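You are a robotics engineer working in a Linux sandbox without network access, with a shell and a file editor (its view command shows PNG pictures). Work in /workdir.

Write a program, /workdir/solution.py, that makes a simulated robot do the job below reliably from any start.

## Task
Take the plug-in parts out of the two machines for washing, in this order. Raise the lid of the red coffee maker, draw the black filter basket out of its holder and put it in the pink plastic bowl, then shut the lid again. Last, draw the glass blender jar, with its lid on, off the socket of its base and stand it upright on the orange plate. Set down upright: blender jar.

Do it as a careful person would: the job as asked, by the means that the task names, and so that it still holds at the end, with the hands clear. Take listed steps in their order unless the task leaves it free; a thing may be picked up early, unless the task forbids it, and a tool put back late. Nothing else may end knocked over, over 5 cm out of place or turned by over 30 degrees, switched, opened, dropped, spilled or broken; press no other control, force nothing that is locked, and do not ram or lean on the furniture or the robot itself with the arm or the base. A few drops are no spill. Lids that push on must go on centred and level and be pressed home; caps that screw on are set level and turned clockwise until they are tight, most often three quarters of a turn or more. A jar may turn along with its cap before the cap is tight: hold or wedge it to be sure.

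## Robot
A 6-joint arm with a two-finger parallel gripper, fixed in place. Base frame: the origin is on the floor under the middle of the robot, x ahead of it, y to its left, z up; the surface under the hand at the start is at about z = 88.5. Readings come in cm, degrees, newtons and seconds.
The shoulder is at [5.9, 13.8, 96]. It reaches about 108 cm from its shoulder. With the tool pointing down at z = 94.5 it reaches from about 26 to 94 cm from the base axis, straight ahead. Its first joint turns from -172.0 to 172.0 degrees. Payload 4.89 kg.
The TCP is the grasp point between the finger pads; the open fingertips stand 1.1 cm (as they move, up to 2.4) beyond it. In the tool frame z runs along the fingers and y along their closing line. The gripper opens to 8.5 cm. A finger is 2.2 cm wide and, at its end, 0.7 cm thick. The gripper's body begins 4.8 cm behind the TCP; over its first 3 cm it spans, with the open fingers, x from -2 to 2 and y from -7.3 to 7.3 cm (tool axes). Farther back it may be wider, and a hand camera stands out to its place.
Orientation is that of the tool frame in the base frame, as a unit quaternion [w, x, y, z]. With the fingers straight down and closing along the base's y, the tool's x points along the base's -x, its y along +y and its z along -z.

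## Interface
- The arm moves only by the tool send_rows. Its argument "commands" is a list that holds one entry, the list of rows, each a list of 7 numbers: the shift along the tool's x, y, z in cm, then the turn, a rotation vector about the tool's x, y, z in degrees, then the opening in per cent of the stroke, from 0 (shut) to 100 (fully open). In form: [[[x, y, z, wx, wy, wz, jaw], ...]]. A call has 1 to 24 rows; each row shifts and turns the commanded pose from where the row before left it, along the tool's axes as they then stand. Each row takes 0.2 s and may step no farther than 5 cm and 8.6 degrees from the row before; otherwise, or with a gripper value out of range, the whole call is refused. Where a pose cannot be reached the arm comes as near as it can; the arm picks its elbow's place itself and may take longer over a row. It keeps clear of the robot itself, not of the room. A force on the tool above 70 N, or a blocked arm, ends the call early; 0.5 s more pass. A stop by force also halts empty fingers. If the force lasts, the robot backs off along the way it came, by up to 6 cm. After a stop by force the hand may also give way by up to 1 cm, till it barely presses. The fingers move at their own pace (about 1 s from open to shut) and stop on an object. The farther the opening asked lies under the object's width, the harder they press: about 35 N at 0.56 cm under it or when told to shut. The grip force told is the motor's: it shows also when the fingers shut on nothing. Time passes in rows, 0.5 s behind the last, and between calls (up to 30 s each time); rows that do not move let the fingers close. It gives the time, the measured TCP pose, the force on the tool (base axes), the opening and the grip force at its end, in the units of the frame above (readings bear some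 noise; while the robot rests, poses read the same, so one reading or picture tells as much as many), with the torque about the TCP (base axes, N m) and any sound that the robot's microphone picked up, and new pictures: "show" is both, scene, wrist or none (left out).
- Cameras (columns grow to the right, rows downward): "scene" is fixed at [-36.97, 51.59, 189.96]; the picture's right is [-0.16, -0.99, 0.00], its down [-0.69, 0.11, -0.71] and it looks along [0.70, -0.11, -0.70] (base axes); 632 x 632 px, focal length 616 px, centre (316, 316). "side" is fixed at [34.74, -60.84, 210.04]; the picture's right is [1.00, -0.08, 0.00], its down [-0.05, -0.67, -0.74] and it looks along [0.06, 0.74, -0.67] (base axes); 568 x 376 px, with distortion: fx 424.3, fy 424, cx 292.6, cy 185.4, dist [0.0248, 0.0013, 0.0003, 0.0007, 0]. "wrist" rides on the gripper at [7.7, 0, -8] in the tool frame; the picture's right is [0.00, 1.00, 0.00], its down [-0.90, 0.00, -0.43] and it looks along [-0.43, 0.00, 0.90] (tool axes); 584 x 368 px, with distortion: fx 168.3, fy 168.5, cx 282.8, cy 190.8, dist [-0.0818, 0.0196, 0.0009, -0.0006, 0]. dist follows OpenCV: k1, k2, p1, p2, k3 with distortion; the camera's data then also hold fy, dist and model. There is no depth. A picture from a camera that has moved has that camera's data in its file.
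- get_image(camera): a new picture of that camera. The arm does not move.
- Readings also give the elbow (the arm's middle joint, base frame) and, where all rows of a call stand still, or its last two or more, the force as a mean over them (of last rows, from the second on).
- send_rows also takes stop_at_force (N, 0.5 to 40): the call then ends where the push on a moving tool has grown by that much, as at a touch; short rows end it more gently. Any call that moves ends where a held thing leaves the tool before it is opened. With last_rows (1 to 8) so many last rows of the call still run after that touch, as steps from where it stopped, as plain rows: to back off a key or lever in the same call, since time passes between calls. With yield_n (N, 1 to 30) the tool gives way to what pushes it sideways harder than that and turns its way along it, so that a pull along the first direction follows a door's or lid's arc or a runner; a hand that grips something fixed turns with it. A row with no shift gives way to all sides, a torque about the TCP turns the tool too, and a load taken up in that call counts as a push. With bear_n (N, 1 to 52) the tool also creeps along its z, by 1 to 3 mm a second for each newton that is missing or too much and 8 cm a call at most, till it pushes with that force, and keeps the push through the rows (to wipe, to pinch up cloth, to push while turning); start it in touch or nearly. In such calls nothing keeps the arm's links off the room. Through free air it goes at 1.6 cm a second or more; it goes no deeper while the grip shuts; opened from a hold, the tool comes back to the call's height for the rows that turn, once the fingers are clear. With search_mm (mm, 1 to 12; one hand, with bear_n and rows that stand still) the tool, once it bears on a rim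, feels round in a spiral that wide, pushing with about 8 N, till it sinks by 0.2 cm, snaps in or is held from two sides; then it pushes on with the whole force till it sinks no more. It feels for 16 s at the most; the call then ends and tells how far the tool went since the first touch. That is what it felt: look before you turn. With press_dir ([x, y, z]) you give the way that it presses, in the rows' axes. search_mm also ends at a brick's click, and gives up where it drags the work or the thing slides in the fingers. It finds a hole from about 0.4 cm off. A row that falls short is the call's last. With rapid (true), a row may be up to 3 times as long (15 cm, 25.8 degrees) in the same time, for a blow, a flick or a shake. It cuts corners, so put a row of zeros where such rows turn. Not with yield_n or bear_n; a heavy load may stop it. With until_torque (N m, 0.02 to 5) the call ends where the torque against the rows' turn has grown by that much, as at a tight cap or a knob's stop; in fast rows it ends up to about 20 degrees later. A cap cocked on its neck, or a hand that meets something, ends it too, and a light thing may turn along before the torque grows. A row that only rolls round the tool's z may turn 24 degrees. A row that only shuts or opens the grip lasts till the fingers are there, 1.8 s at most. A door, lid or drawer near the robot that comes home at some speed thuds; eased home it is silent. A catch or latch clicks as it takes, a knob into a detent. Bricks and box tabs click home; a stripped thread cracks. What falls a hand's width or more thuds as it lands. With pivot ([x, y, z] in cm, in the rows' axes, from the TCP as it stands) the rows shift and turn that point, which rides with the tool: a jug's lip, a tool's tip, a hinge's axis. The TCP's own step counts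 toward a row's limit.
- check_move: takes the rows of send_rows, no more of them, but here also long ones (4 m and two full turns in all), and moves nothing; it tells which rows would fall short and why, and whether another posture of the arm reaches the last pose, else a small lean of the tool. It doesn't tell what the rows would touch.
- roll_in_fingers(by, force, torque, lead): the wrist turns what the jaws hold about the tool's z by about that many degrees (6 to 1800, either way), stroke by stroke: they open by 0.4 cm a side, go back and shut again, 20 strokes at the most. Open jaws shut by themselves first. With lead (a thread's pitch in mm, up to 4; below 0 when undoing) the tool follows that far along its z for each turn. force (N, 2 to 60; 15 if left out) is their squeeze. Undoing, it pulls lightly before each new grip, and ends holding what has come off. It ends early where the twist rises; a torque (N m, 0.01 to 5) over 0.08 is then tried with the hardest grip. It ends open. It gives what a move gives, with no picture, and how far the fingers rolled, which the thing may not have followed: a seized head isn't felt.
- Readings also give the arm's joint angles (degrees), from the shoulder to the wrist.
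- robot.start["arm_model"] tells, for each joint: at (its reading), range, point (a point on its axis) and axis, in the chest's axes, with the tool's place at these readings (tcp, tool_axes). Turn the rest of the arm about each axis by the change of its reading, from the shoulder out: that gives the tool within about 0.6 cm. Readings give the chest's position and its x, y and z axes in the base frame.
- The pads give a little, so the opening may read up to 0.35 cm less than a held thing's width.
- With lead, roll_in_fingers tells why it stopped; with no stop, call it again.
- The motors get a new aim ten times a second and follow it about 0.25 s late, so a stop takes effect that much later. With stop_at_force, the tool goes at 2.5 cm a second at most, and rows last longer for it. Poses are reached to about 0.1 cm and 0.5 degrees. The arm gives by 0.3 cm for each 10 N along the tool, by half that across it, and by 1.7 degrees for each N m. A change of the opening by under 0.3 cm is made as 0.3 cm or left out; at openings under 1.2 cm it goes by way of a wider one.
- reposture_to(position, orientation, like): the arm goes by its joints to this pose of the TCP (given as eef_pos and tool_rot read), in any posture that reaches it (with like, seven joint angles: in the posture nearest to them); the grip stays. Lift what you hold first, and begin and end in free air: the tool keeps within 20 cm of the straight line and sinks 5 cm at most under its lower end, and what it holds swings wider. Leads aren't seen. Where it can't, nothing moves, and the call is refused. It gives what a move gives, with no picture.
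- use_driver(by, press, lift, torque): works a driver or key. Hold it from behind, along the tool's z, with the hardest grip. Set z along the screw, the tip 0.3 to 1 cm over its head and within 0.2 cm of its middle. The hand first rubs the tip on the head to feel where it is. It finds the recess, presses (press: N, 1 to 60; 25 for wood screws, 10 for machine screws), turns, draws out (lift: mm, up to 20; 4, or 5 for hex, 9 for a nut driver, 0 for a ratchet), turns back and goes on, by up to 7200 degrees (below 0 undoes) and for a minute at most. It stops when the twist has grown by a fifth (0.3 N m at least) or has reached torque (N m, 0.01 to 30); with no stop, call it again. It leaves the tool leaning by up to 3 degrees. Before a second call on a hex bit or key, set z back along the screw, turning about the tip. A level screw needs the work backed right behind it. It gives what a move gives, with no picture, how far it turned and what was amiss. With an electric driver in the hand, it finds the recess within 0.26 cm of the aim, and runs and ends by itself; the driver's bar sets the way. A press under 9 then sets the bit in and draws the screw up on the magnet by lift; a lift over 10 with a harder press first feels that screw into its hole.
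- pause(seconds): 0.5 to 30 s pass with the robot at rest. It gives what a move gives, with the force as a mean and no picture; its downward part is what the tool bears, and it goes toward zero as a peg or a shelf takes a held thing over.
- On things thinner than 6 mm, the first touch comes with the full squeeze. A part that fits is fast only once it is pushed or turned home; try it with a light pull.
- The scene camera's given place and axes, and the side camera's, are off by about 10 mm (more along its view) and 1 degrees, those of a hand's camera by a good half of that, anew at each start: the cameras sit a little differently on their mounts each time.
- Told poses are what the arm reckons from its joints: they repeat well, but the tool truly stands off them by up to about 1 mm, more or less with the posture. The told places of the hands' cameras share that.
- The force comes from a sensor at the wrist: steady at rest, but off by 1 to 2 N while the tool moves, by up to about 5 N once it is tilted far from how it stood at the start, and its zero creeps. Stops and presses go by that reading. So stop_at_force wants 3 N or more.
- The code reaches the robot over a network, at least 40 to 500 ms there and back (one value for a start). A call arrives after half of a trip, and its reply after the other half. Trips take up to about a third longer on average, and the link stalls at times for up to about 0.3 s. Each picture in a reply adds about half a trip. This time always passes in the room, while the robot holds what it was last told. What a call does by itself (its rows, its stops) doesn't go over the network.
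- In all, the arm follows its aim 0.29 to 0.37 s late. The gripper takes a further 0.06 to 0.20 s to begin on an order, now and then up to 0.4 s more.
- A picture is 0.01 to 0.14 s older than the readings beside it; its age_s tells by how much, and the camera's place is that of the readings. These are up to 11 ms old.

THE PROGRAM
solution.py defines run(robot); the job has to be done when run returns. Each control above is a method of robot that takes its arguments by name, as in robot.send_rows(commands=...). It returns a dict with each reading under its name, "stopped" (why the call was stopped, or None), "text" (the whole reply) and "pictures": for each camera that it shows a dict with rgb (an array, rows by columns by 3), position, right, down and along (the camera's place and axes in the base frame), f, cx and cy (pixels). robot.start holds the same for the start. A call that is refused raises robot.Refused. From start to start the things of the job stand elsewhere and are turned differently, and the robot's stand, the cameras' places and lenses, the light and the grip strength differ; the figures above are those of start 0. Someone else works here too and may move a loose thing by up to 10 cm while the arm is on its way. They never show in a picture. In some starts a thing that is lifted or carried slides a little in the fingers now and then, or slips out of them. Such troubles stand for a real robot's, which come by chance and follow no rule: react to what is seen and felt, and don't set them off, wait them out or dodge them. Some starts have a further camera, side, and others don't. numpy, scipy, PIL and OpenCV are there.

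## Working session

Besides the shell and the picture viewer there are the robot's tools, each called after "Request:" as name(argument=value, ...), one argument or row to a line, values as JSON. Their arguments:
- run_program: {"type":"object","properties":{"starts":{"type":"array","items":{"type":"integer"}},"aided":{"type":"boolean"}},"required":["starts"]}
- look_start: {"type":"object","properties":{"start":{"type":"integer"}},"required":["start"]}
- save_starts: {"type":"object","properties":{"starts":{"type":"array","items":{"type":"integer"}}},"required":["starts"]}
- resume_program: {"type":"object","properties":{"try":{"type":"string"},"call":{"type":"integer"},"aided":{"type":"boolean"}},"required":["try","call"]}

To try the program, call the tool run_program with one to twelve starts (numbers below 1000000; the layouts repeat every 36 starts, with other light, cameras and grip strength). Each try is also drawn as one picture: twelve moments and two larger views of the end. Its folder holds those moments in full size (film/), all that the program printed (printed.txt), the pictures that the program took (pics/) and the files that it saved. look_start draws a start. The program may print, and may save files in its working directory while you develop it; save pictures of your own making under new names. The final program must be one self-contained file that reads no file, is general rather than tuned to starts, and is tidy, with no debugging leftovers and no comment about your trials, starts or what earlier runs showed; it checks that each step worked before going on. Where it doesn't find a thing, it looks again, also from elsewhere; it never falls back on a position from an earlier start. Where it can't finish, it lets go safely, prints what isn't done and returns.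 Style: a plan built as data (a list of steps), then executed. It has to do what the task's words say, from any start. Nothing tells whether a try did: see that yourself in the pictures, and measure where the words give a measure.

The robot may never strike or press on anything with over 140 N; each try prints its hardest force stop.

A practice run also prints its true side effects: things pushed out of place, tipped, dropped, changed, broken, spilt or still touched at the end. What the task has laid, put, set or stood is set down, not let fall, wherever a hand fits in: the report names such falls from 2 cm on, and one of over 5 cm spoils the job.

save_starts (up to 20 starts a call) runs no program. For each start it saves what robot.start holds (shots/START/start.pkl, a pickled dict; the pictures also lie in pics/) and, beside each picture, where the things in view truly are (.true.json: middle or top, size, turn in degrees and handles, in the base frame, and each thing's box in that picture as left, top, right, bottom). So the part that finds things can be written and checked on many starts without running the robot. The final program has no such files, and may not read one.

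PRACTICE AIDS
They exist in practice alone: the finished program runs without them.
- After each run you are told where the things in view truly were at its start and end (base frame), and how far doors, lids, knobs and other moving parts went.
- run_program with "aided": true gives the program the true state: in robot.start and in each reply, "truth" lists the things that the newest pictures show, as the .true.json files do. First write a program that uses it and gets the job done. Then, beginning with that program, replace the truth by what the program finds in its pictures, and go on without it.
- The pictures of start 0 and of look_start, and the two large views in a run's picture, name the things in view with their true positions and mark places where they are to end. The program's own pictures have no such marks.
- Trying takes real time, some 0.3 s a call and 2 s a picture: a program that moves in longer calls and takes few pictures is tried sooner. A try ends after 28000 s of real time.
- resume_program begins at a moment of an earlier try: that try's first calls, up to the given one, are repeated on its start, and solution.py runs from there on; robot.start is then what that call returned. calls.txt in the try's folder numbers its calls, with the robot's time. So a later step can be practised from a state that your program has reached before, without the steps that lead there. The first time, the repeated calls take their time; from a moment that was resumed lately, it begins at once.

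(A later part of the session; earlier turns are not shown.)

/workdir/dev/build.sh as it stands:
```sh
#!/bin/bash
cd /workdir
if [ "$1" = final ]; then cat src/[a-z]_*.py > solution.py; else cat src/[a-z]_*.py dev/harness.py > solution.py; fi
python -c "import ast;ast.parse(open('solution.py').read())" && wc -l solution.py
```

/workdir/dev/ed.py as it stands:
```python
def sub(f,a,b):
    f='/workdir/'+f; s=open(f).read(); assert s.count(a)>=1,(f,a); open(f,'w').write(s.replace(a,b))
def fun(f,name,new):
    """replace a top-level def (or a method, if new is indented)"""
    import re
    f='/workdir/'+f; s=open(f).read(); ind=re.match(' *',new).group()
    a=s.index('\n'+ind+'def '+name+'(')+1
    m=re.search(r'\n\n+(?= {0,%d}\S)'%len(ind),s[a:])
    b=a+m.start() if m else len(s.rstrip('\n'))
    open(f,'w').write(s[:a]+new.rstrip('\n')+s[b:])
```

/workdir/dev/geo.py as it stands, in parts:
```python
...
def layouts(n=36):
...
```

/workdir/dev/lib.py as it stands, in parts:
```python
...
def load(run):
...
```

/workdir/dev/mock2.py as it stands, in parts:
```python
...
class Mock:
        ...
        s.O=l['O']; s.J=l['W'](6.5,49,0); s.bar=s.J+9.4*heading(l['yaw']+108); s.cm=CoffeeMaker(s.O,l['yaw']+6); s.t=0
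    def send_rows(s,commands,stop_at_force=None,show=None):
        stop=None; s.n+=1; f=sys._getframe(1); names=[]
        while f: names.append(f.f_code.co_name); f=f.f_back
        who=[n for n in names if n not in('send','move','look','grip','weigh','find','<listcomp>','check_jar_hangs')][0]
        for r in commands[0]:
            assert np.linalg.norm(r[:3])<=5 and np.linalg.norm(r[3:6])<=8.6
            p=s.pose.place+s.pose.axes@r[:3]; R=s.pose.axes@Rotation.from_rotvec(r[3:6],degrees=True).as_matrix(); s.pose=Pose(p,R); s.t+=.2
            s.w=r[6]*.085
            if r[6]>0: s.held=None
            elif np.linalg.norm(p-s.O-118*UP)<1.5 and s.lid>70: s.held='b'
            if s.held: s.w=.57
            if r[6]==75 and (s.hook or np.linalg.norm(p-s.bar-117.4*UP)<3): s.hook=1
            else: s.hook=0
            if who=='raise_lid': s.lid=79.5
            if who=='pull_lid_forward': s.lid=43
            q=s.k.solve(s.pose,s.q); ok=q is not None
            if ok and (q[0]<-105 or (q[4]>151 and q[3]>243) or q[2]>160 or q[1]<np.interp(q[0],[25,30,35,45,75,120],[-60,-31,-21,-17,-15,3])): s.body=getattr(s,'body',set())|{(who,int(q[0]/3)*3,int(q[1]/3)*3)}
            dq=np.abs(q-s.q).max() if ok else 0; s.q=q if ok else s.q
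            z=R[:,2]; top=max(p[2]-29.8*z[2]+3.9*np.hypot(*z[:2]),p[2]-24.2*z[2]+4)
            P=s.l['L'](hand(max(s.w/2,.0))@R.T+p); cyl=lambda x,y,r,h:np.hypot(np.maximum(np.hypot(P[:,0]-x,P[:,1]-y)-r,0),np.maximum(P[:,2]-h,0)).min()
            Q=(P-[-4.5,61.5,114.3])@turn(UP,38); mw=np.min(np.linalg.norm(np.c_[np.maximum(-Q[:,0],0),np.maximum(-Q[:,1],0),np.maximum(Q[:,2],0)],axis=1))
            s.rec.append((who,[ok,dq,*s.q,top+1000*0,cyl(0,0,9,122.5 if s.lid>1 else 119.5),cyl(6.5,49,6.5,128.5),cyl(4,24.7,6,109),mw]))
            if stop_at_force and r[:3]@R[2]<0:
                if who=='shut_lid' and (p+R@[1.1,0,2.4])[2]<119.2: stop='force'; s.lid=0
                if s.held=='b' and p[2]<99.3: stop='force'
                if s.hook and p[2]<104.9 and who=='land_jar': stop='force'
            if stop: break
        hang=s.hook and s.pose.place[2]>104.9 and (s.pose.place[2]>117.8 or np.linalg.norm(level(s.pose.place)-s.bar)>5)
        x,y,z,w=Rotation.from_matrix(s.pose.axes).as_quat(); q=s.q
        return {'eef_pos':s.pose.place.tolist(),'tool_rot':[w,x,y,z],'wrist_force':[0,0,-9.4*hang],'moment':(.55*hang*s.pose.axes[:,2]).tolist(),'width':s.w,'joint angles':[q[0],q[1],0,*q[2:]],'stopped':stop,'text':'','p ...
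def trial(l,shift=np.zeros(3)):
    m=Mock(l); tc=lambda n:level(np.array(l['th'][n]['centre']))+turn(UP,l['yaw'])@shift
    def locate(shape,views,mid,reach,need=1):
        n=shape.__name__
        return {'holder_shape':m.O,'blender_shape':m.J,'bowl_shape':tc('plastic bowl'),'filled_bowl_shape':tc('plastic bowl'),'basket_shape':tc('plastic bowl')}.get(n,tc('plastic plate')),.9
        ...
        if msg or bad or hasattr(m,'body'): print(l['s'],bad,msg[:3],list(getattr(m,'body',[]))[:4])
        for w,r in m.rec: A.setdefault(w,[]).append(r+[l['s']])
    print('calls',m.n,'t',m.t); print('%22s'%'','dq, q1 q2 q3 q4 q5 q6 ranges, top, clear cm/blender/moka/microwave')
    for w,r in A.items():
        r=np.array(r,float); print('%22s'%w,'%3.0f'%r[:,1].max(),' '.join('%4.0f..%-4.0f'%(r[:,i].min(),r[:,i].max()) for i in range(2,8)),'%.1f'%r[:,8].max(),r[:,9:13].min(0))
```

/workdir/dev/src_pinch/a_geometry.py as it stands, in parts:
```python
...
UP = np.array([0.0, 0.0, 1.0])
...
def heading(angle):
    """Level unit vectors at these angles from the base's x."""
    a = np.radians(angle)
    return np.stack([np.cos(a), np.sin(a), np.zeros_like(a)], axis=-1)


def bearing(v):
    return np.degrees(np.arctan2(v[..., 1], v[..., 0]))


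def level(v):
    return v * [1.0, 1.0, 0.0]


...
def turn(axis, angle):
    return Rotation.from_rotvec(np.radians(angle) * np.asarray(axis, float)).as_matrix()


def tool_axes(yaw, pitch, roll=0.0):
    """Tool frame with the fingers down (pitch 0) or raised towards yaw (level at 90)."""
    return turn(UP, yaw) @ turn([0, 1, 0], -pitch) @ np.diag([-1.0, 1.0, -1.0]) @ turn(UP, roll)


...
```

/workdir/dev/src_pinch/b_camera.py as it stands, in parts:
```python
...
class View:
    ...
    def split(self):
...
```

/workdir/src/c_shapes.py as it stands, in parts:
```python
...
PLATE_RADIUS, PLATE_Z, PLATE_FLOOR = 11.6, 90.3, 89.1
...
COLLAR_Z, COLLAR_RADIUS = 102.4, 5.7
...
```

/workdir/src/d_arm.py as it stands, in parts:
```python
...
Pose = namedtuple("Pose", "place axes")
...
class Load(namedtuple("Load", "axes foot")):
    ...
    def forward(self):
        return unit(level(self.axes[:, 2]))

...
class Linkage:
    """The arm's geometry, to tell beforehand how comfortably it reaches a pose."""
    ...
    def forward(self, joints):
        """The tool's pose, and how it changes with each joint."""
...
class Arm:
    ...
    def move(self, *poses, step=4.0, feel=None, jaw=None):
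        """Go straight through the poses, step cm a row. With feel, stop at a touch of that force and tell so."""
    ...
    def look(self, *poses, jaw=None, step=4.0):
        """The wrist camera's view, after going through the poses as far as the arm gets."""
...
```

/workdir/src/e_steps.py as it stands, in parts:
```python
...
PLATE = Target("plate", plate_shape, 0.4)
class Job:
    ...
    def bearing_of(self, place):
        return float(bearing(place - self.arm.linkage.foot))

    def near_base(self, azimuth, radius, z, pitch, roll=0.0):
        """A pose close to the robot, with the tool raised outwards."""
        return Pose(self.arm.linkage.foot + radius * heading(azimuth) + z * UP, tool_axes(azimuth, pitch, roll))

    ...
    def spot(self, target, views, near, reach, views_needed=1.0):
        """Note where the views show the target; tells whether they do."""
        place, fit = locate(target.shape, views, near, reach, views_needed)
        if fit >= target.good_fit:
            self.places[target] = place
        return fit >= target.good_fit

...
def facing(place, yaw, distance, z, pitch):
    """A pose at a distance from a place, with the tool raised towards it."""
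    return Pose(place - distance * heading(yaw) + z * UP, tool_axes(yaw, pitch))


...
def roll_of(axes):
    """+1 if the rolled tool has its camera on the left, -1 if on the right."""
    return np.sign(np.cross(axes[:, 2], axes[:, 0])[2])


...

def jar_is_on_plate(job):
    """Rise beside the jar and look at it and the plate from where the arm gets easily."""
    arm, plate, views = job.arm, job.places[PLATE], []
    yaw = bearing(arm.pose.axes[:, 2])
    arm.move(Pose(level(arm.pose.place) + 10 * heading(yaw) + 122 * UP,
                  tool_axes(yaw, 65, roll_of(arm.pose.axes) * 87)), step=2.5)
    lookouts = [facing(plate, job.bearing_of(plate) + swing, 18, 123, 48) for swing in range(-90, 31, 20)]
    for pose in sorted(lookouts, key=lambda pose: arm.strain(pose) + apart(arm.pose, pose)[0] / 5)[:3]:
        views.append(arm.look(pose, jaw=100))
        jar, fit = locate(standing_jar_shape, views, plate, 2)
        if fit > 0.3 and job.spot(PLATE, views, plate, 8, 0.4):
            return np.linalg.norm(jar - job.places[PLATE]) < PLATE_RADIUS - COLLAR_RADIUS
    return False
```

View /workdir/runs/023_start3/film.png

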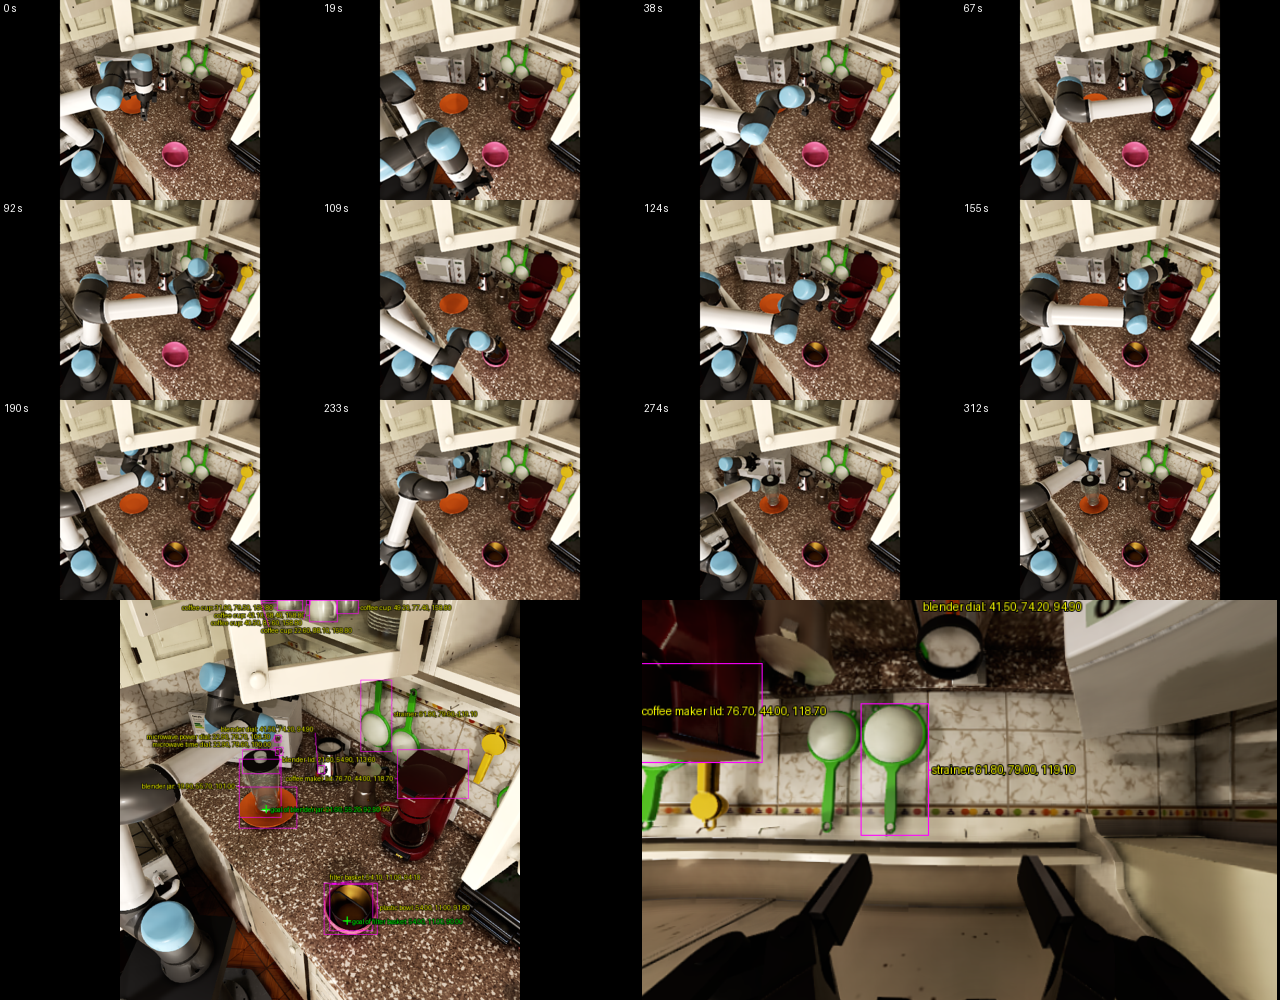

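```bash
cd /workdir/dev; cat > /tmp/q.py <<'EOF'
from lib import *
from geo import layouts
Ls=layouts()
seen={}
for l in Ls:
    for n,t in l['th'].items():
        if ('cupboard' in n or 'door' in n) and n not in seen:
            seen[n]=1; print(l['s'],n,l['L'](np.array(t['centre'])),{k:v for k,v in t.items() if k not in('name','box','centre')})
import glob
for r in ('023_start3','023_start9','023_start11'):
    l=Ls[int(r.split('start')[1])]
    for e in pickle.load(open(f'../runs/{r}/log.pkl','rb')):
        for t in e['r'].get('truth') or []:
            n=t['name']
            if ('cupboard' in n or 'door' in n) and n not in seen:
                seen[n]=1; print(r,n,l['L'](np.array(t['centre'])),{k:v for k,v in t.items() if k not in('name','box','centre')})
l=Ls[3]; k=Linkage(l['d']); print(k.points,k.zero,l['yaw'])
def pts(k,joints):
    axes,shift,P=np.eye(3),np.zeros(3),[]
    for point,direction,angle in zip(k.points,k.directions,joints-k.zero):
        P.append(axes@point+shift); sw=cv2.Rodrigues(direction*np.radians(angle))[0]; axes,shift=axes@sw,shift+axes@(point-sw@point)
    return np.array(P)
for q in ([93,18,63,71,135,113],[77,3,110,177,100,92],[65,10,84,157,109,10]):
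    q=np.array(q,float); print(l['L'](pts(k,q)), l['L'](k.forward(q)[0].place))
EOF
PYTHONPATH=. python /tmp/q.py
```

```text
Traceback (most recent call last):
  File "/tmp/q.py", line 1, in <module>
    from lib import *
  File "/workdir/dev/lib.py", line 3, in <module>
    exec(compile(_src,'src','exec'))
    ~~~~^^^^^^^^^^^^^^^^^^^^^^^^^^^^
  File "src", line 9, in <module>
    if 'wrist' in e['r']['pictures']:
    ^^
ModuleNotFoundError: No module named 'cv2'
```

```bash
cd /workdir/dev; cat > py <<'EOF'
#!/bin/bash
cd /workdir/dev; PYTHONPATH=/workdir/dev:$PYTHONPATH exec python "$@"
EOF
chmod +x py; ./py /tmp/q.py
```

```text
0 crockery cupboard middle door [-29.4   9.8 178.5] {'handles': [[30.3, 28.8, 158.3]], 'moves': 'turns', 'axis': [0.0, 0.0, 1.0], 'pivot': [61.6, 45.7, 153.3], 'now': 70.0, 'shut_open': [0.0, 100.0]}
9 microwave door [-21.8  80.8 102.5] {'handles': [[77.5, -8.4, 102.5]], 'moves': 'turns', 'axis': [0.0, 0.0, -1.0], 'pivot': [84.5, 21.6, 90.3], 'now': 0.0, 'shut_open': [0.0, 95.0]}
023_start9 corner cupboard right door [-32.3  81.4 169.8] {'handles': [[83.3, 1.3, 169.8]], 'moves': 'turns', 'axis': [0.0, 0.0, -1.0], 'pivot': [64.6, 23.0, 136.2], 'now': 0.0, 'shut_open': [0.0, 100.0]}
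[[  6.   -0.   96. ]
 [  4.5  13.7  96. ]
 [ -7.9  -0.8 136.1]
 [ 29.5   3.2 147.1]
 [ 28.1  15.8 147.1]
 [ 38.1  16.9 137.1]] [  6.1 -19.1  92.8  73.7  90.    6.1] 45.0
[[-78.2  19.2  96. ]
 [-88.5  28.5  96. ]
 [-70.   29.5 136.4]
 [-44.1  58.2 142.5]
 [-53.5  66.7 142.5]
 [-42.5  68.4 133.8]] [-36.2  60.4 123.9]
[[-78.2  19.2  96. ]
 [-85.5  30.9  96. ]
 [-76.7  21.  138.4]
 [-46.1  40.1 123.1]
 [-52.8  50.9 123.1]
 [-40.7  56.4 127.8]] [-28.7  61.  121.6]
[[-78.2  19.2  96. ]
 [-82.9  32.2  96. ]
 [-71.5  22.4 137.8]
 [-34.8  35.8 135.1]
 [-39.1  47.7 135.1]
 [-25.8  49.1 139.7]] [-13.   48.9 133.6]
```

```bash
cd /workdir/dev; cat > /tmp/q2.py <<'EOF'
from lib import *
from geo import layouts
Ls=layouts(); l=Ls[9]
print(l['L'](np.array([64.6,23,136.2])), l['L'](np.array([83.3,1.3,169.8])))
l=Ls[0]; print(l['L'](np.array([61.6, 45.7, 153.3])), l['L'](np.array([30.3, 28.8, 158.3])))
seen={}
for l in Ls:
    for n,t in l['th'].items():
        if n not in seen:
            seen[n]=1; c=t.get('centre') or t.get('top'); print(n,l['L'](np.array(c)) if c else t, t.get('size',''))
EOF
./py /tmp/q2.py
```

```text
[-48.1  80.5 136.2] [-19.5  78.3 169.8]
[-11.6   2.3 153.3] [-45.7  12.4 158.3]
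coffee maker lid [  3.1   0.3 120.2] 
filter basket [  0.   0. 113.] [12.2, 11.6, 9.6]
plastic bowl [-39.2 -18.4  91.8] [14.8, 14.1, 6.6]
blender jar [  5.9  50.8 113.8] [16.1, 11.8, 23.5]
plastic plate [-38.7  38.   89.5] [23.0, 23.0, 2.0]
crockery cupboard middle door [-29.4   9.8 178.5] 
microwave door [-21.8  80.8 102.5] 
moka pot top [  5.7  23.7 102.9] [14.2, 9.7, 12.6]
coffee carafe [-1.7  2.7 99.6] [19.4, 12.4, 14.3]
moka pot [ 4.  24.7 92.5] [10.0, 10.0, 8.0]
coffee maker switch [-8.7  1.5 90.3] 
coffee maker [  2.2   0.2 103.3] [18.0, 21.3, 29.5]
blender dial [-0.7 46.7 94.9] 
strainer [ 17.1  35.6 119.1] [15.8, 4.6, 31.3]
blender rotor [  6.5  49.  105.5] 
blender base [ 6.5 49.  95.8] [16.8, 16.8, 14.7]
blender lid [  6.5  49.  126.4] [13.0, 13.0, 4.2]
coffee cup [ -3.7  41.3 158.8] [10.4, 8.0, 7.2]
microwave power dial [-10.   63.6 106.3] 
microwave time dial [-10.   63.6 100. ] 
```

View /workdir/shots/9/pics/000_scene.png

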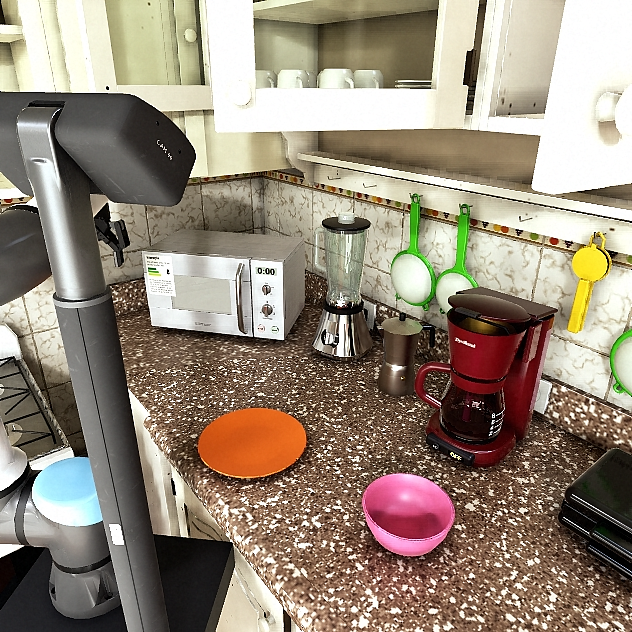

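```bash
cd /workdir/dev; cat > /tmp/e2.py <<'EOF'
from ed import *
M='dev/mock2.py'
sub(M,"cyl(4,24.7,6,109),mw]))","cyl(4,24.7,6,109),mw,*s.links(p,z)]))")
sub(M,"    def send_rows(s,","""    def links(s,p,z):
        k=s.k; axes,shift,P=np.eye(3),np.zeros(3),[]
        for point,direction,angle in zip(k.points,k.directions,s.q-k.zero):
            P.append(axes@point+shift); sw=cv2.Rodrigues(direction*np.radians(angle))[0]; axes,shift=axes@sw,shift+axes@(point-sw@point)
        C=s.l['L'](np.array([p-26*z,P[4],P[3]])); r=np.array([5.5,7,7])
        corner=np.min(np.hypot(np.maximum(79-C[:,1],0),np.maximum(136.2-C[:,2],0))-r)
        Q=(C-[-4.5,61.5,114.3])@turn(UP,38); mw=np.min(np.linalg.norm(np.c_[np.maximum(-Q[:,0],0),np.maximum(-Q[:,1],0),np.maximum(Q[:,2],0)],axis=1)-r)
        B=s.l['L'](np.array(s.l['th']['plastic bowl']['centre'])); bowl=np.min(np.hypot(np.maximum(np.linalg.norm((C-B)[:,:2],axis=1)-7.7,0),np.maximum(C[:,2]-97.5,0))-r)
        return corner,mw,bowl,np.min(C[:,2]-r)-88.5
    def send_rows(s,""")
sub(M,"r[:,9:13].min(0))","r[:,9:17].min(0))")
sub(M,"clear cm/blender/moka/microwave","hand: cm/blender/moka/microwave; links: corner/microwave/bowl/counter")
F='src/e_steps.py'
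fun(F,'jar_is_on_plate','''def jar_is_on_plate(job):
    """Rise beside the jar, and look at it and the plate from where the arm gets easily."""
    arm, plate, views = job.arm, job.places[PLATE], []
    yaw, azimuth = bearing(arm.pose.axes[:, 2]), job.bearing_of(plate)
    arm.move(Pose(level(arm.pose.place) + 10 * heading(yaw) + 122 * UP,
                  tool_axes(yaw, 65, roll_of(arm.pose.axes) * 87)), step=2.5)
    lookouts = ([facing(plate, azimuth + swing, 18, 123, 48) for swing in (-15, 10)]
                + [job.near_base(azimuth + aside, 47, 121, 18) for aside in (-24, -32)])
    for pose in sorted(lookouts, key=arm.strain)[:3]:
        views.append(arm.look(pose, jaw=100))
        jar, fit = locate(standing_jar_shape, views, plate, 2)
        if fit > 0.3 and job.spot(PLATE, views, plate, 8, 0.4):
            return np.linalg.norm(jar - job.places[PLATE]) < PLATE_RADIUS - COLLAR_RADIUS
    return False
''')
EOF
./py /tmp/e2.py; (./py mock2.py > /tmp/m0.txt &  ./py mock2.py 0 10 > /tmp/m2.txt & wait); cat /tmp/m0.txt; grep -E '^[0-9]|jar|slide|look_at' /tmp/m2.txt
```

```text
0 [] [] [('jar_is_on_plate', 42, -18), ('jar_is_on_plate', 45, -18), ('jar_is_on_plate', 51, -18), ('jar_is_on_plate', 57, -15)]
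2 [] [] [('jar_is_on_plate', 39, -21), ('jar_is_on_plate', 51, -21), ('jar_is_on_plate', 63, -15), ('jar_is_on_plate', 36, -21)]
3 [] [] [('jar_is_on_plate', 42, -15)]
calls 103 t 101.2000000000009
                       dq, q1 q2 q3 q4 q5 q6 ranges, top, hand: cm/blender/moka/microwave; links: corner/microwave/bowl/counter
                survey  16  -79..19    -29..12     47..116    41..152    63..90    -75..17   173.4 [ 8.8 17.1 10.1 23.8  7.6 36.9 30.2 38.8]
  measure_coffee_maker  14 -105..41    -28..9      89..113   104..162    40..110   -61..16   150.2 [ 5.4 21.9 22.8 24.1 19.6 44.4 24.5 33.3]
             raise_lid  19  -98..27    -10..35     53..130   151..209    38..74    -33..-3   146.0 [ 0.  36.5 22.8 57.2 68.8 55.8  7.3 16.3]
               see_lid  13  -99..23    -17..25     70..112   143..187    34..69    -33..-4   147.5 [ 6.2 37.3 28.2 58.  67.5 58.9 23.2 32.2]
           draw_basket  13  -98..26    -14..35     42..106   103..174    36..78    -37..71   151.3 [ 0.  34.4 19.2 53.3 68.1 56.2 26.5 35.5]
          lower_basket   9  -98..11    -35..16     73..137    71..155    46..114   -32..141  151.0 [ 7.7 32.2 18.5 40.1 52.7 49.4 14.6 19.9]
            leave_bail   3  -86..-14   -34..12    105..137    84..155    60..115   -35..143  130.4 [10.1 32.2 17.7 40.1 54.7 49.4 14.6 19.9]
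     basket_is_in_bowl   7  -86..-15   -35..7      84..132    59..142    60..115   -35..143  147.8 [10.1 34.  19.7 41.4 52.3 52.  21.3 26.8]
              shut_lid  13  -99..23    -30..26     68..120    65..199    38..119   -37..136  150.3 [ 0.  33.3 22.2 44.8 53.  52.6 11.3 20.3]
      pull_lid_forward   8  -94..24     -1..42     42..106   168..191    33..63    -10..-3   146.6 [ 3.9 36.7 27.9 58.4 73.1 59.1 21.4 30.4]
         look_at_plate  12  -95..61    -20..9      92..111    91..175    37..88    -31..-10  151.9 [10.1 22.1 19.6 25.5 27.6 39.6 26.2 35.1]
           measure_jar  11  -65..70    -14..24     65..104    95..160    34..109   -46..10   150.7 [15.9 13.3 19.9 20.  21.6 33.1 30.1 39.1]
              hook_jar   7  -38..69     -2..54     49..116   156..209    74..106    15..87   148.9 [35.6  0.  18.8  2.9 22.7 14.1  8.4 16.2]
              draw_jar   4  -39..65     12..54     47..120   180..224    73..89     80..87   129.3 [35.5  0.  19.   2.7 28.9 14.1  6.9 15.7]
             lower_jar   4  -38..88      1..33     92..150   215..240    74..141    80..92   125.0 [19.3 11.2 18.9 12.7 30.5 30.4  4.2  6.7]
    plate_is_under_jar   0  -25..83      6..37    105..151   218..242    79..134    80..92   116.9 [19.3 17.2 20.2 12.7 31.9 32.4  3.3  3.5]
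              land_jar   1  -25..83      6..37    105..151   218..242    79..134    80..92   116.9 [19.3 17.2 20.2 12.7 31.9 32.4  3.3  3.5]
          leave_handle   1  -25..84     14..37    106..152   222..243    78..135    81..97   113.8 [19.4 17.3 20.3 12.8 34.1 32.4  3.2  3.3]
   slide_out_of_handle   3  -24..98      9..36    107..154   219..244    76..151    84..105  117.6 [19.7 17.3 20.2 13.1 27.5 32.9  3.2  3.3]
       jar_is_on_plate  11  -82..95    -31..29     82..142   101..224    69..147   -19..110  150.5 [12.9 17.  16.9  9.1 16.5 28.1 11.1 10.2]
2 [] [] [('jar_is_on_plate', 42, -18), ('jar_is_on_plate', 66, -15), ('jar_is_on_plate', 45, -18), ('jar_is_on_plate', 57, -18)]
         look_at_plate  13  -95..69    -18..9      92..111    91..176    37..88    -34..-9   151.9 [10.8 21.  19.4 25.1 22.8 38.9 26.  34.9]
           measure_jar  11  -65..70    -13..24     65..104    96..160    34..109   -46..10   150.7 [18.2 13.3 19.9 20.  21.6 33.1 30.1 39.1]
              hook_jar   7  -38..69     -2..54     49..116   156..209    74..106    15..87   148.9 [35.6  0.  18.8  2.9 22.7 14.1  8.4 16.2]
              draw_jar   4  -39..65     12..54     47..120   180..224    73..89     80..87   129.3 [35.5  0.  19.   2.7 28.9 14.1  6.9 15.7]
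             lower_jar   5  -38..91      2..40     92..147   212..239    74..143    80..93   125.0 [28.1 11.1 21.7  6.5 24.7 26.3  6.8  6.7]
    plate_is_under_jar   0  -15..88      8..43     92..148   212..241    87..137    82..93   116.9 [28.1 21.4 21.6  6.5 26.4 26.3 12.8  3.5]
              land_jar   1  -15..88      8..43     92..148   212..241    87..137    82..93   116.9 [28.1 21.4 21.6  6.5 26.4 26.3 12.8  3.5]
   slide_out_of_handle   3  -14..102    11..43     94..151   211..243    86..151    86..105  117.6 [28.2 21.4 22.   7.  23.3 26.9 12.8  3.3]
       jar_is_on_plate  10  -67..100   -28..37     67..140   101..223    71..148   -19..111  150.5 [16.4 19.4 20.4  4.   8.6 22.2 20.3 10.2]
```

```bash
cd /workdir/dev; cat > /tmp/e3.py <<'EOF'
from ed import *
M='dev/mock2.py'
sub(M,"cyl(6.5,49,6.5,128.5)","cyl(*s.l['L'](s.P)[:2],6.5,115.6) if who=='jar_is_on_plate' else cyl(6.5,49,6.5,128.5)")
sub(M,"    def locate(shape","    m.P=tc('plastic plate')\n    def locate(shape")
F='src/e_steps.py'
sub(F,"10 * heading(yaw) + 122 * UP","10 * heading(yaw) + 125 * UP")
sub(F,"job.near_base(azimuth + aside, 47, 121, 18) for aside in (-24, -32)","job.near_base(azimuth + aside, 50, 121, 14) for aside in (-20, -30)")
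EOF
./py /tmp/e3.py; (./py mock2.py > /tmp/m0.txt &  ./py mock2.py 0 10 > /tmp/m2.txt & wait); grep -E '^[0-9]|jar_is' /tmp/m0.txt /tmp/m2.txt
```

```text
/tmp/m0.txt:2 [] [] [('jar_is_on_plate', 42, -18), ('jar_is_on_plate', 63, -15), ('jar_is_on_plate', 48, -18), ('jar_is_on_plate', 54, -18)]
/tmp/m0.txt:       jar_is_on_plate  10  -76..96    -28..28     79..142    97..224    69..148   -17..110  151.0 [11.6  3.4 17.8 10.5 16.2 29.  11.2 10.2]
/tmp/m2.txt:2 [] [] [('jar_is_on_plate', 57, -15), ('jar_is_on_plate', 60, -15), ('jar_is_on_plate', 63, -15), ('jar_is_on_plate', 54, -15)]
/tmp/m2.txt:       jar_is_on_plate   9  -61..100   -25..37     64..140    97..223    71..148   -17..111  151.0 [13.8  3.4 21.1  5.1  8.2 23.3 20.3 10.2]
```

```bash
cd /workdir/dev; cat > /tmp/e4.py <<'EOF'
from ed import *
F='src/e_steps.py'
fun(F,'jar_is_on_plate','''def jar_is_on_plate(job):
    """Rise beside the jar, pass over it, and look at it and the plate from where the arm gets easily."""
    arm, plate, views = job.arm, job.places[PLATE], []
    yaw, azimuth = bearing(arm.pose.axes[:, 2]), job.bearing_of(plate)
    arm.move(Pose(level(arm.pose.place) + 10 * heading(yaw) + 125 * UP,
                  tool_axes(yaw, 65, roll_of(arm.pose.axes) * 87)), step=2.5)
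    arm.move(job.near_base(azimuth, 56, 126, 48), jaw=100)
    lookouts = [facing(plate, azimuth + swing, 18, 124, 48) for swing in range(0, 101, 20)]
    for pose in sorted(lookouts, key=arm.strain)[:3]:
        views.append(arm.look(pose))
        jar, fit = locate(standing_jar_shape, views, plate, 2)
        if fit > 0.3 and job.spot(PLATE, views, plate, 8, 0.4):
            return np.linalg.norm(jar - job.places[PLATE]) < PLATE_RADIUS - COLLAR_RADIUS
    return False
''')
sub('dev/mock2.py',"s.rec.append((who,","s.hi=max(getattr(s,'hi',0),(96+42.5*np.cos(np.radians(s.q[1]))+39.2*np.cos(np.radians(s.q[1]+s.q[2]))+6.7)*(who=='jar_is_on_plate')); s.rec.append((who,")
sub('dev/mock2.py',"        for w,r in m.rec: A","        if m.hi>149: print(l['s'],'hi',m.hi,m.q)\n        for w,r in m.rec: A")
EOF
./py /tmp/e4.py; (./py mock2.py > /tmp/m0.txt &  ./py mock2.py 0 10 > /tmp/m2.txt & wait); grep -E '^[0-9]|jar_is' /tmp/m0.txt /tmp/m2.txt
```

```text
/tmp/m0.txt:0 hi 152.73071480022642 [  27.5   14.7   62.1   41.1   55.5 -141.8]
/tmp/m0.txt:1 hi 153.11873931261363 [ -32.2    8.    69.7   39.2   58.7 -146.9]
/tmp/m0.txt:2 hi 153.30599678573697 [  14.2    4.8   73.    38.    60.7 -149.6]
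/tmp/m0.txt:3 hi 152.4915339481652 [  27.    19.9   55.5   41.6   53.7 -138.6]
/tmp/m0.txt:4 hi 151.1023148234238 [ -38.8   -0.    81.4   56.6   47.5 -124.3]
/tmp/m0.txt:5 hi 153.5643002020871 [ -56.3    0.7   77.    35.9   63.8 -153.7]
/tmp/m0.txt:7 hi 152.81226057598414 [ -40.    13.2   63.9   40.8   56.1 -142.8]
/tmp/m0.txt:8 hi 153.2407975012367 [ -33.1    5.8   72.1   38.4   60.1 -148.8]
/tmp/m0.txt:9 hi 153.9830375348468 [ -92.6   10.8   65.2   30.8   71.4 -162.4]
/tmp/m0.txt:10 hi 153.35696730958009 [ -66.1    4.1   73.7   37.6   61.1 -150.2]
/tmp/m0.txt:11 hi 153.6335432282103 [ -53.6   -0.4   78.    35.3   64.7 -154.8]
/tmp/m0.txt:12 hi 151.1032600621997 [ -33.1   -0.3   81.7   56.3   47.6 -124.7]
/tmp/m0.txt:14 hi 153.01965307556614 [ -42.7    9.5   68.1   39.8   57.9 -145.7]
/tmp/m0.txt:15 hi 153.61556431287377 [ -71.5   -0.4   78.    35.3   64.7 -154.8]
/tmp/m0.txt:16 hi 153.43948914042747 [ -23.7    2.9   74.9   37.    62.  -151.5]
/tmp/m0.txt:17 hi 153.30900425513605 [ -48.7    4.6   73.2   37.9   60.8 -149.8]
/tmp/m0.txt:18 hi 153.08171264307825 [ -42.5    8.9   68.8   39.5   58.3 -146.1]
/tmp/m0.txt:19 hi 151.20559841359537 [ -36.7   -0.8   82.    55.8   47.8 -125.2]
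/tmp/m0.txt:20 hi 152.6809372126226 [ -70.9   15.5   61.1   41.2   55.2 -141.3]
/tmp/m0.txt:21 hi 153.00774180477563 [ -46.2    9.7   67.8   39.9   57.8 -145.4]
/tmp/m0.txt:22 hi 153.2261830534729 [ -28.3    6.1   71.7   38.5   59.8 -148.5]
/tmp/m0.txt:23 hi 153.39266441340044 [ -32.6    3.2   74.6   37.2   61.8 -151.2]
/tmp/m0.txt:24 hi 150.57286915579058 [ -20.9    3.8   78.2   60.3   46.1 -119.9]
/tmp/m0.txt:25 hi 151.3028668236543 [ -32.3   -1.9   82.9   54.7   48.3 -126.6]
/tmp/m0.txt:26 hi 152.72548848745421 [ -34.4   15.2   61.5   41.2   55.3 -141.5]
/tmp/m0.txt:27 hi 152.86704425396843 [ -24.6   12.1   65.2   40.5   56.6 -143.6]
/tmp/m0.txt:28 hi 150.6871654992263 [ -17.1    2.9   79.    59.5   46.4 -120.8]
/tmp/m0.txt:29 hi 153.57379872419583 [ -62.1    0.6   77.1   35.8   63.9 -153.8]
/tmp/m0.txt:30 hi 151.14007770703773 [ -33.9   -0.6   81.9   56.1   47.7 -124.9]
/tmp/m0.txt:31 hi 152.84882135620143 [ -26.9   12.2   65.1   40.6   56.6 -143.6]
/tmp/m0.txt:32 hi 153.0447405158438 [ -16.6    9.3   68.3   39.7   58.  -145.8]
/tmp/m0.txt:33 hi 153.1293444537755 [ -21.6    7.3   70.5   39.    59.1 -147.4]
/tmp/m0.txt:34 hi 151.11739226834277 [ -27.    -0.3   81.6   56.4   47.6 -124.6]
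/tmp/m0.txt:35 hi 151.3746204355492 [ -32.9   -2.1   83.    54.4   48.4 -126.9]
/tmp/m0.txt:       jar_is_on_plate  16  -93..96    -21..28     56..142    31..224    42..148  -162..110  148.8 [ 8.9  4.8 17.8 10.5 16.2 29.  11.2 10.2]
/tmp/m2.txt:0 hi 152.36101847484443 [  40.1   22.    52.8   41.6   53.1 -137.4]
/tmp/m2.txt:1 hi 152.82980924945434 [ -17.8   13.1   64.1   40.7   56.2 -143. ]
/tmp/m2.txt:2 hi 153.60121784836474 [  38.9   27.9   42.2   28.    64.4 -154.5]
/tmp/m2.txt:3 hi 152.1561719258231 [  38.6   27.3   45.4   41.1   51.8 -134.8]
/tmp/m2.txt:4 hi 150.65397787986456 [ -26.3    3.5   78.4   59.9   46.2 -120.2]
/tmp/m2.txt:5 hi 153.4303135689369 [ -39.8    2.9   74.9   37.    62.1 -151.5]
/tmp/m2.txt:7 hi 151.35137234051902 [ -34.9   -2.1   83.    54.4   48.4 -126.9]
/tmp/m2.txt:8 hi 152.9429175562719 [ -17.9   10.8   66.6   40.2   57.2 -144.6]
/tmp/m2.txt:9 hi 153.61289011169677 [ -87.4   -0.1   77.7   35.5   64.5 -154.6]
/tmp/m2.txt:10 hi 153.35550993816494 [ -52.6    4.2   73.7   37.7   61.1 -150.2]
/tmp/m2.txt:11 hi 153.46463411737844 [ -36.2    2.4   75.4   36.8   62.4 -151.9]
/tmp/m2.txt:12 hi 150.53685291424003 [ -20.2    4.1   77.9   60.5   46.  -119.5]
/tmp/m2.txt:14 hi 152.8399707153064 [ -29.1   12.6   64.6   40.7   56.4 -143.3]
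/tmp/m2.txt:15 hi 153.60595574114723 [ -56.    -0.2   77.8   35.4   64.6 -154.7]
/tmp/m2.txt:16 hi 153.05155836589597 [  -7.7    9.4   68.2   39.7   58.  -145.7]
/tmp/m2.txt:17 hi 153.1439606014395 [ -33.6    7.4   70.4   39.    59.1 -147.3]
/tmp/m2.txt:18 hi 152.89520634189964 [ -28.8   12.1   65.2   40.5   56.6 -143.7]
/tmp/m2.txt:19 hi 150.69934167223806 [ -23.9    3.2   78.7   59.6   46.3 -120.6]
/tmp/m2.txt:20 hi 150.83907973650088 [ -64.9    1.8   79.9   58.4   46.8 -122.2]
/tmp/m2.txt:21 hi 152.86527164590487 [ -33.    12.2   65.    40.6   56.6 -143.6]
/tmp/m2.txt:22 hi 152.8922192699969 [ -13.3   11.9   65.4   40.5   56.7 -143.8]
/tmp/m2.txt:23 hi 153.0744400968568 [ -16.5    8.5   69.2   39.5   58.4 -146.4]
/tmp/m2.txt:25 hi 150.68629132684256 [ -18.9    2.9   79.    59.5   46.4 -120.9]
/tmp/m2.txt:26 hi 151.05899914547334 [ -28.9    0.2   81.2   56.9   47.4 -124. ]
/tmp/m2.txt:27 hi 151.15978086719036 [ -18.4   -0.7   82.    55.9   47.7 -125.1]
/tmp/m2.txt:29 hi 153.4909903975868 [ -46.     1.9   75.8   36.6   62.8 -152.4]
/tmp/m2.txt:30 hi 150.58359257933478 [ -21.     3.8   78.2   60.2   46.1 -119.9]
/tmp/m2.txt:31 hi 151.18055307207453 [ -20.8   -1.    82.2   55.7   47.9 -125.5]
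/tmp/m2.txt:32 hi 151.3425755172728 [ -10.3   -1.9   82.9   54.6   48.3 -126.7]
/tmp/m2.txt:33 hi 152.74904167030186 [  -7.1   14.    63.    41.    55.8 -142.3]
/tmp/m2.txt:34 hi 150.44008367510105 [ -13.9    5.1   76.9   61.3   45.7 -118.5]
/tmp/m2.txt:35 hi 150.76360828395758 [ -19.4    2.6   79.2   59.1   46.5 -121.2]
/tmp/m2.txt:       jar_is_on_plate  16  -87..100   -21..37     42..140    28..223    42..148  -155..111  148.8 [13.8  4.7 17.6  5.1  8.2 23.3 20.3 10.2]
```

```bash
cd /workdir/dev; cat > /tmp/e5.py <<'EOF'
from ed import *
F='src/e_steps.py'
fun(F,'jar_is_on_plate','''def jar_is_on_plate(job):
    """Rise beside the jar, pass over it, and look down at it and the plate from its other side."""
    arm, plate, views = job.arm, job.places[PLATE], []
    yaw, azimuth = bearing(arm.pose.axes[:, 2]), job.bearing_of(plate)
    arm.move(Pose(level(arm.pose.place) + 10 * heading(yaw) + 125 * UP,
                  tool_axes(yaw, 65, roll_of(arm.pose.axes) * 87)), step=2.5)
    arm.move(job.near_base(azimuth, 56, 125, 40), jaw=100)
    distance = np.linalg.norm(plate - arm.linkage.foot)
    radius, pitch = (np.interp(distance, [40, 70], ends) for ends in ([46, 55], [0, 32]))
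    for aside in (16, 23, 11):
        views.append(arm.look(job.near_base(azimuth - np.degrees(aside / radius), radius, 121, pitch)))
        jar, fit = locate(standing_jar_shape, views, plate, 2, 0.7)
        if fit > 0.3 and job.spot(PLATE, views, plate, 8, 0.4):
            return np.linalg.norm(jar - job.places[PLATE]) < PLATE_RADIUS - COLLAR_RADIUS
    return False
''')
sub('dev/mock2.py',"m.hi>149","m.hi>152")
EOF
./py /tmp/e5.py; (./py mock2.py > /tmp/m0.txt &  ./py mock2.py 0 10 > /tmp/m2.txt & wait); grep -E '^[0-9]|jar_is' /tmp/m0.txt /tmp/m2.txt | cut -c1-220 | head -20
```

```text
/tmp/m0.txt:       jar_is_on_plate   9  -75..96    -21..28     79..142    80..224    74..148   -17..110  152.3 [ 9.2  4.6 17.8 10.5 16.2 29.  11.2 10.2]
/tmp/m2.txt:       jar_is_on_plate   9  -60..100   -18..37     64..140    80..223    75..148   -17..111  152.3 [14.1  4.5 20.1  5.1  8.2 23.3 20.3 10.2]
```

```bash
cd /workdir; sed -i 's/job.near_base(azimuth, 56, 125, 40)/job.near_base(azimuth, 56, 124, 42)/' src/e_steps.py; dev/build.sh
```

```text
1152 solution.py
```

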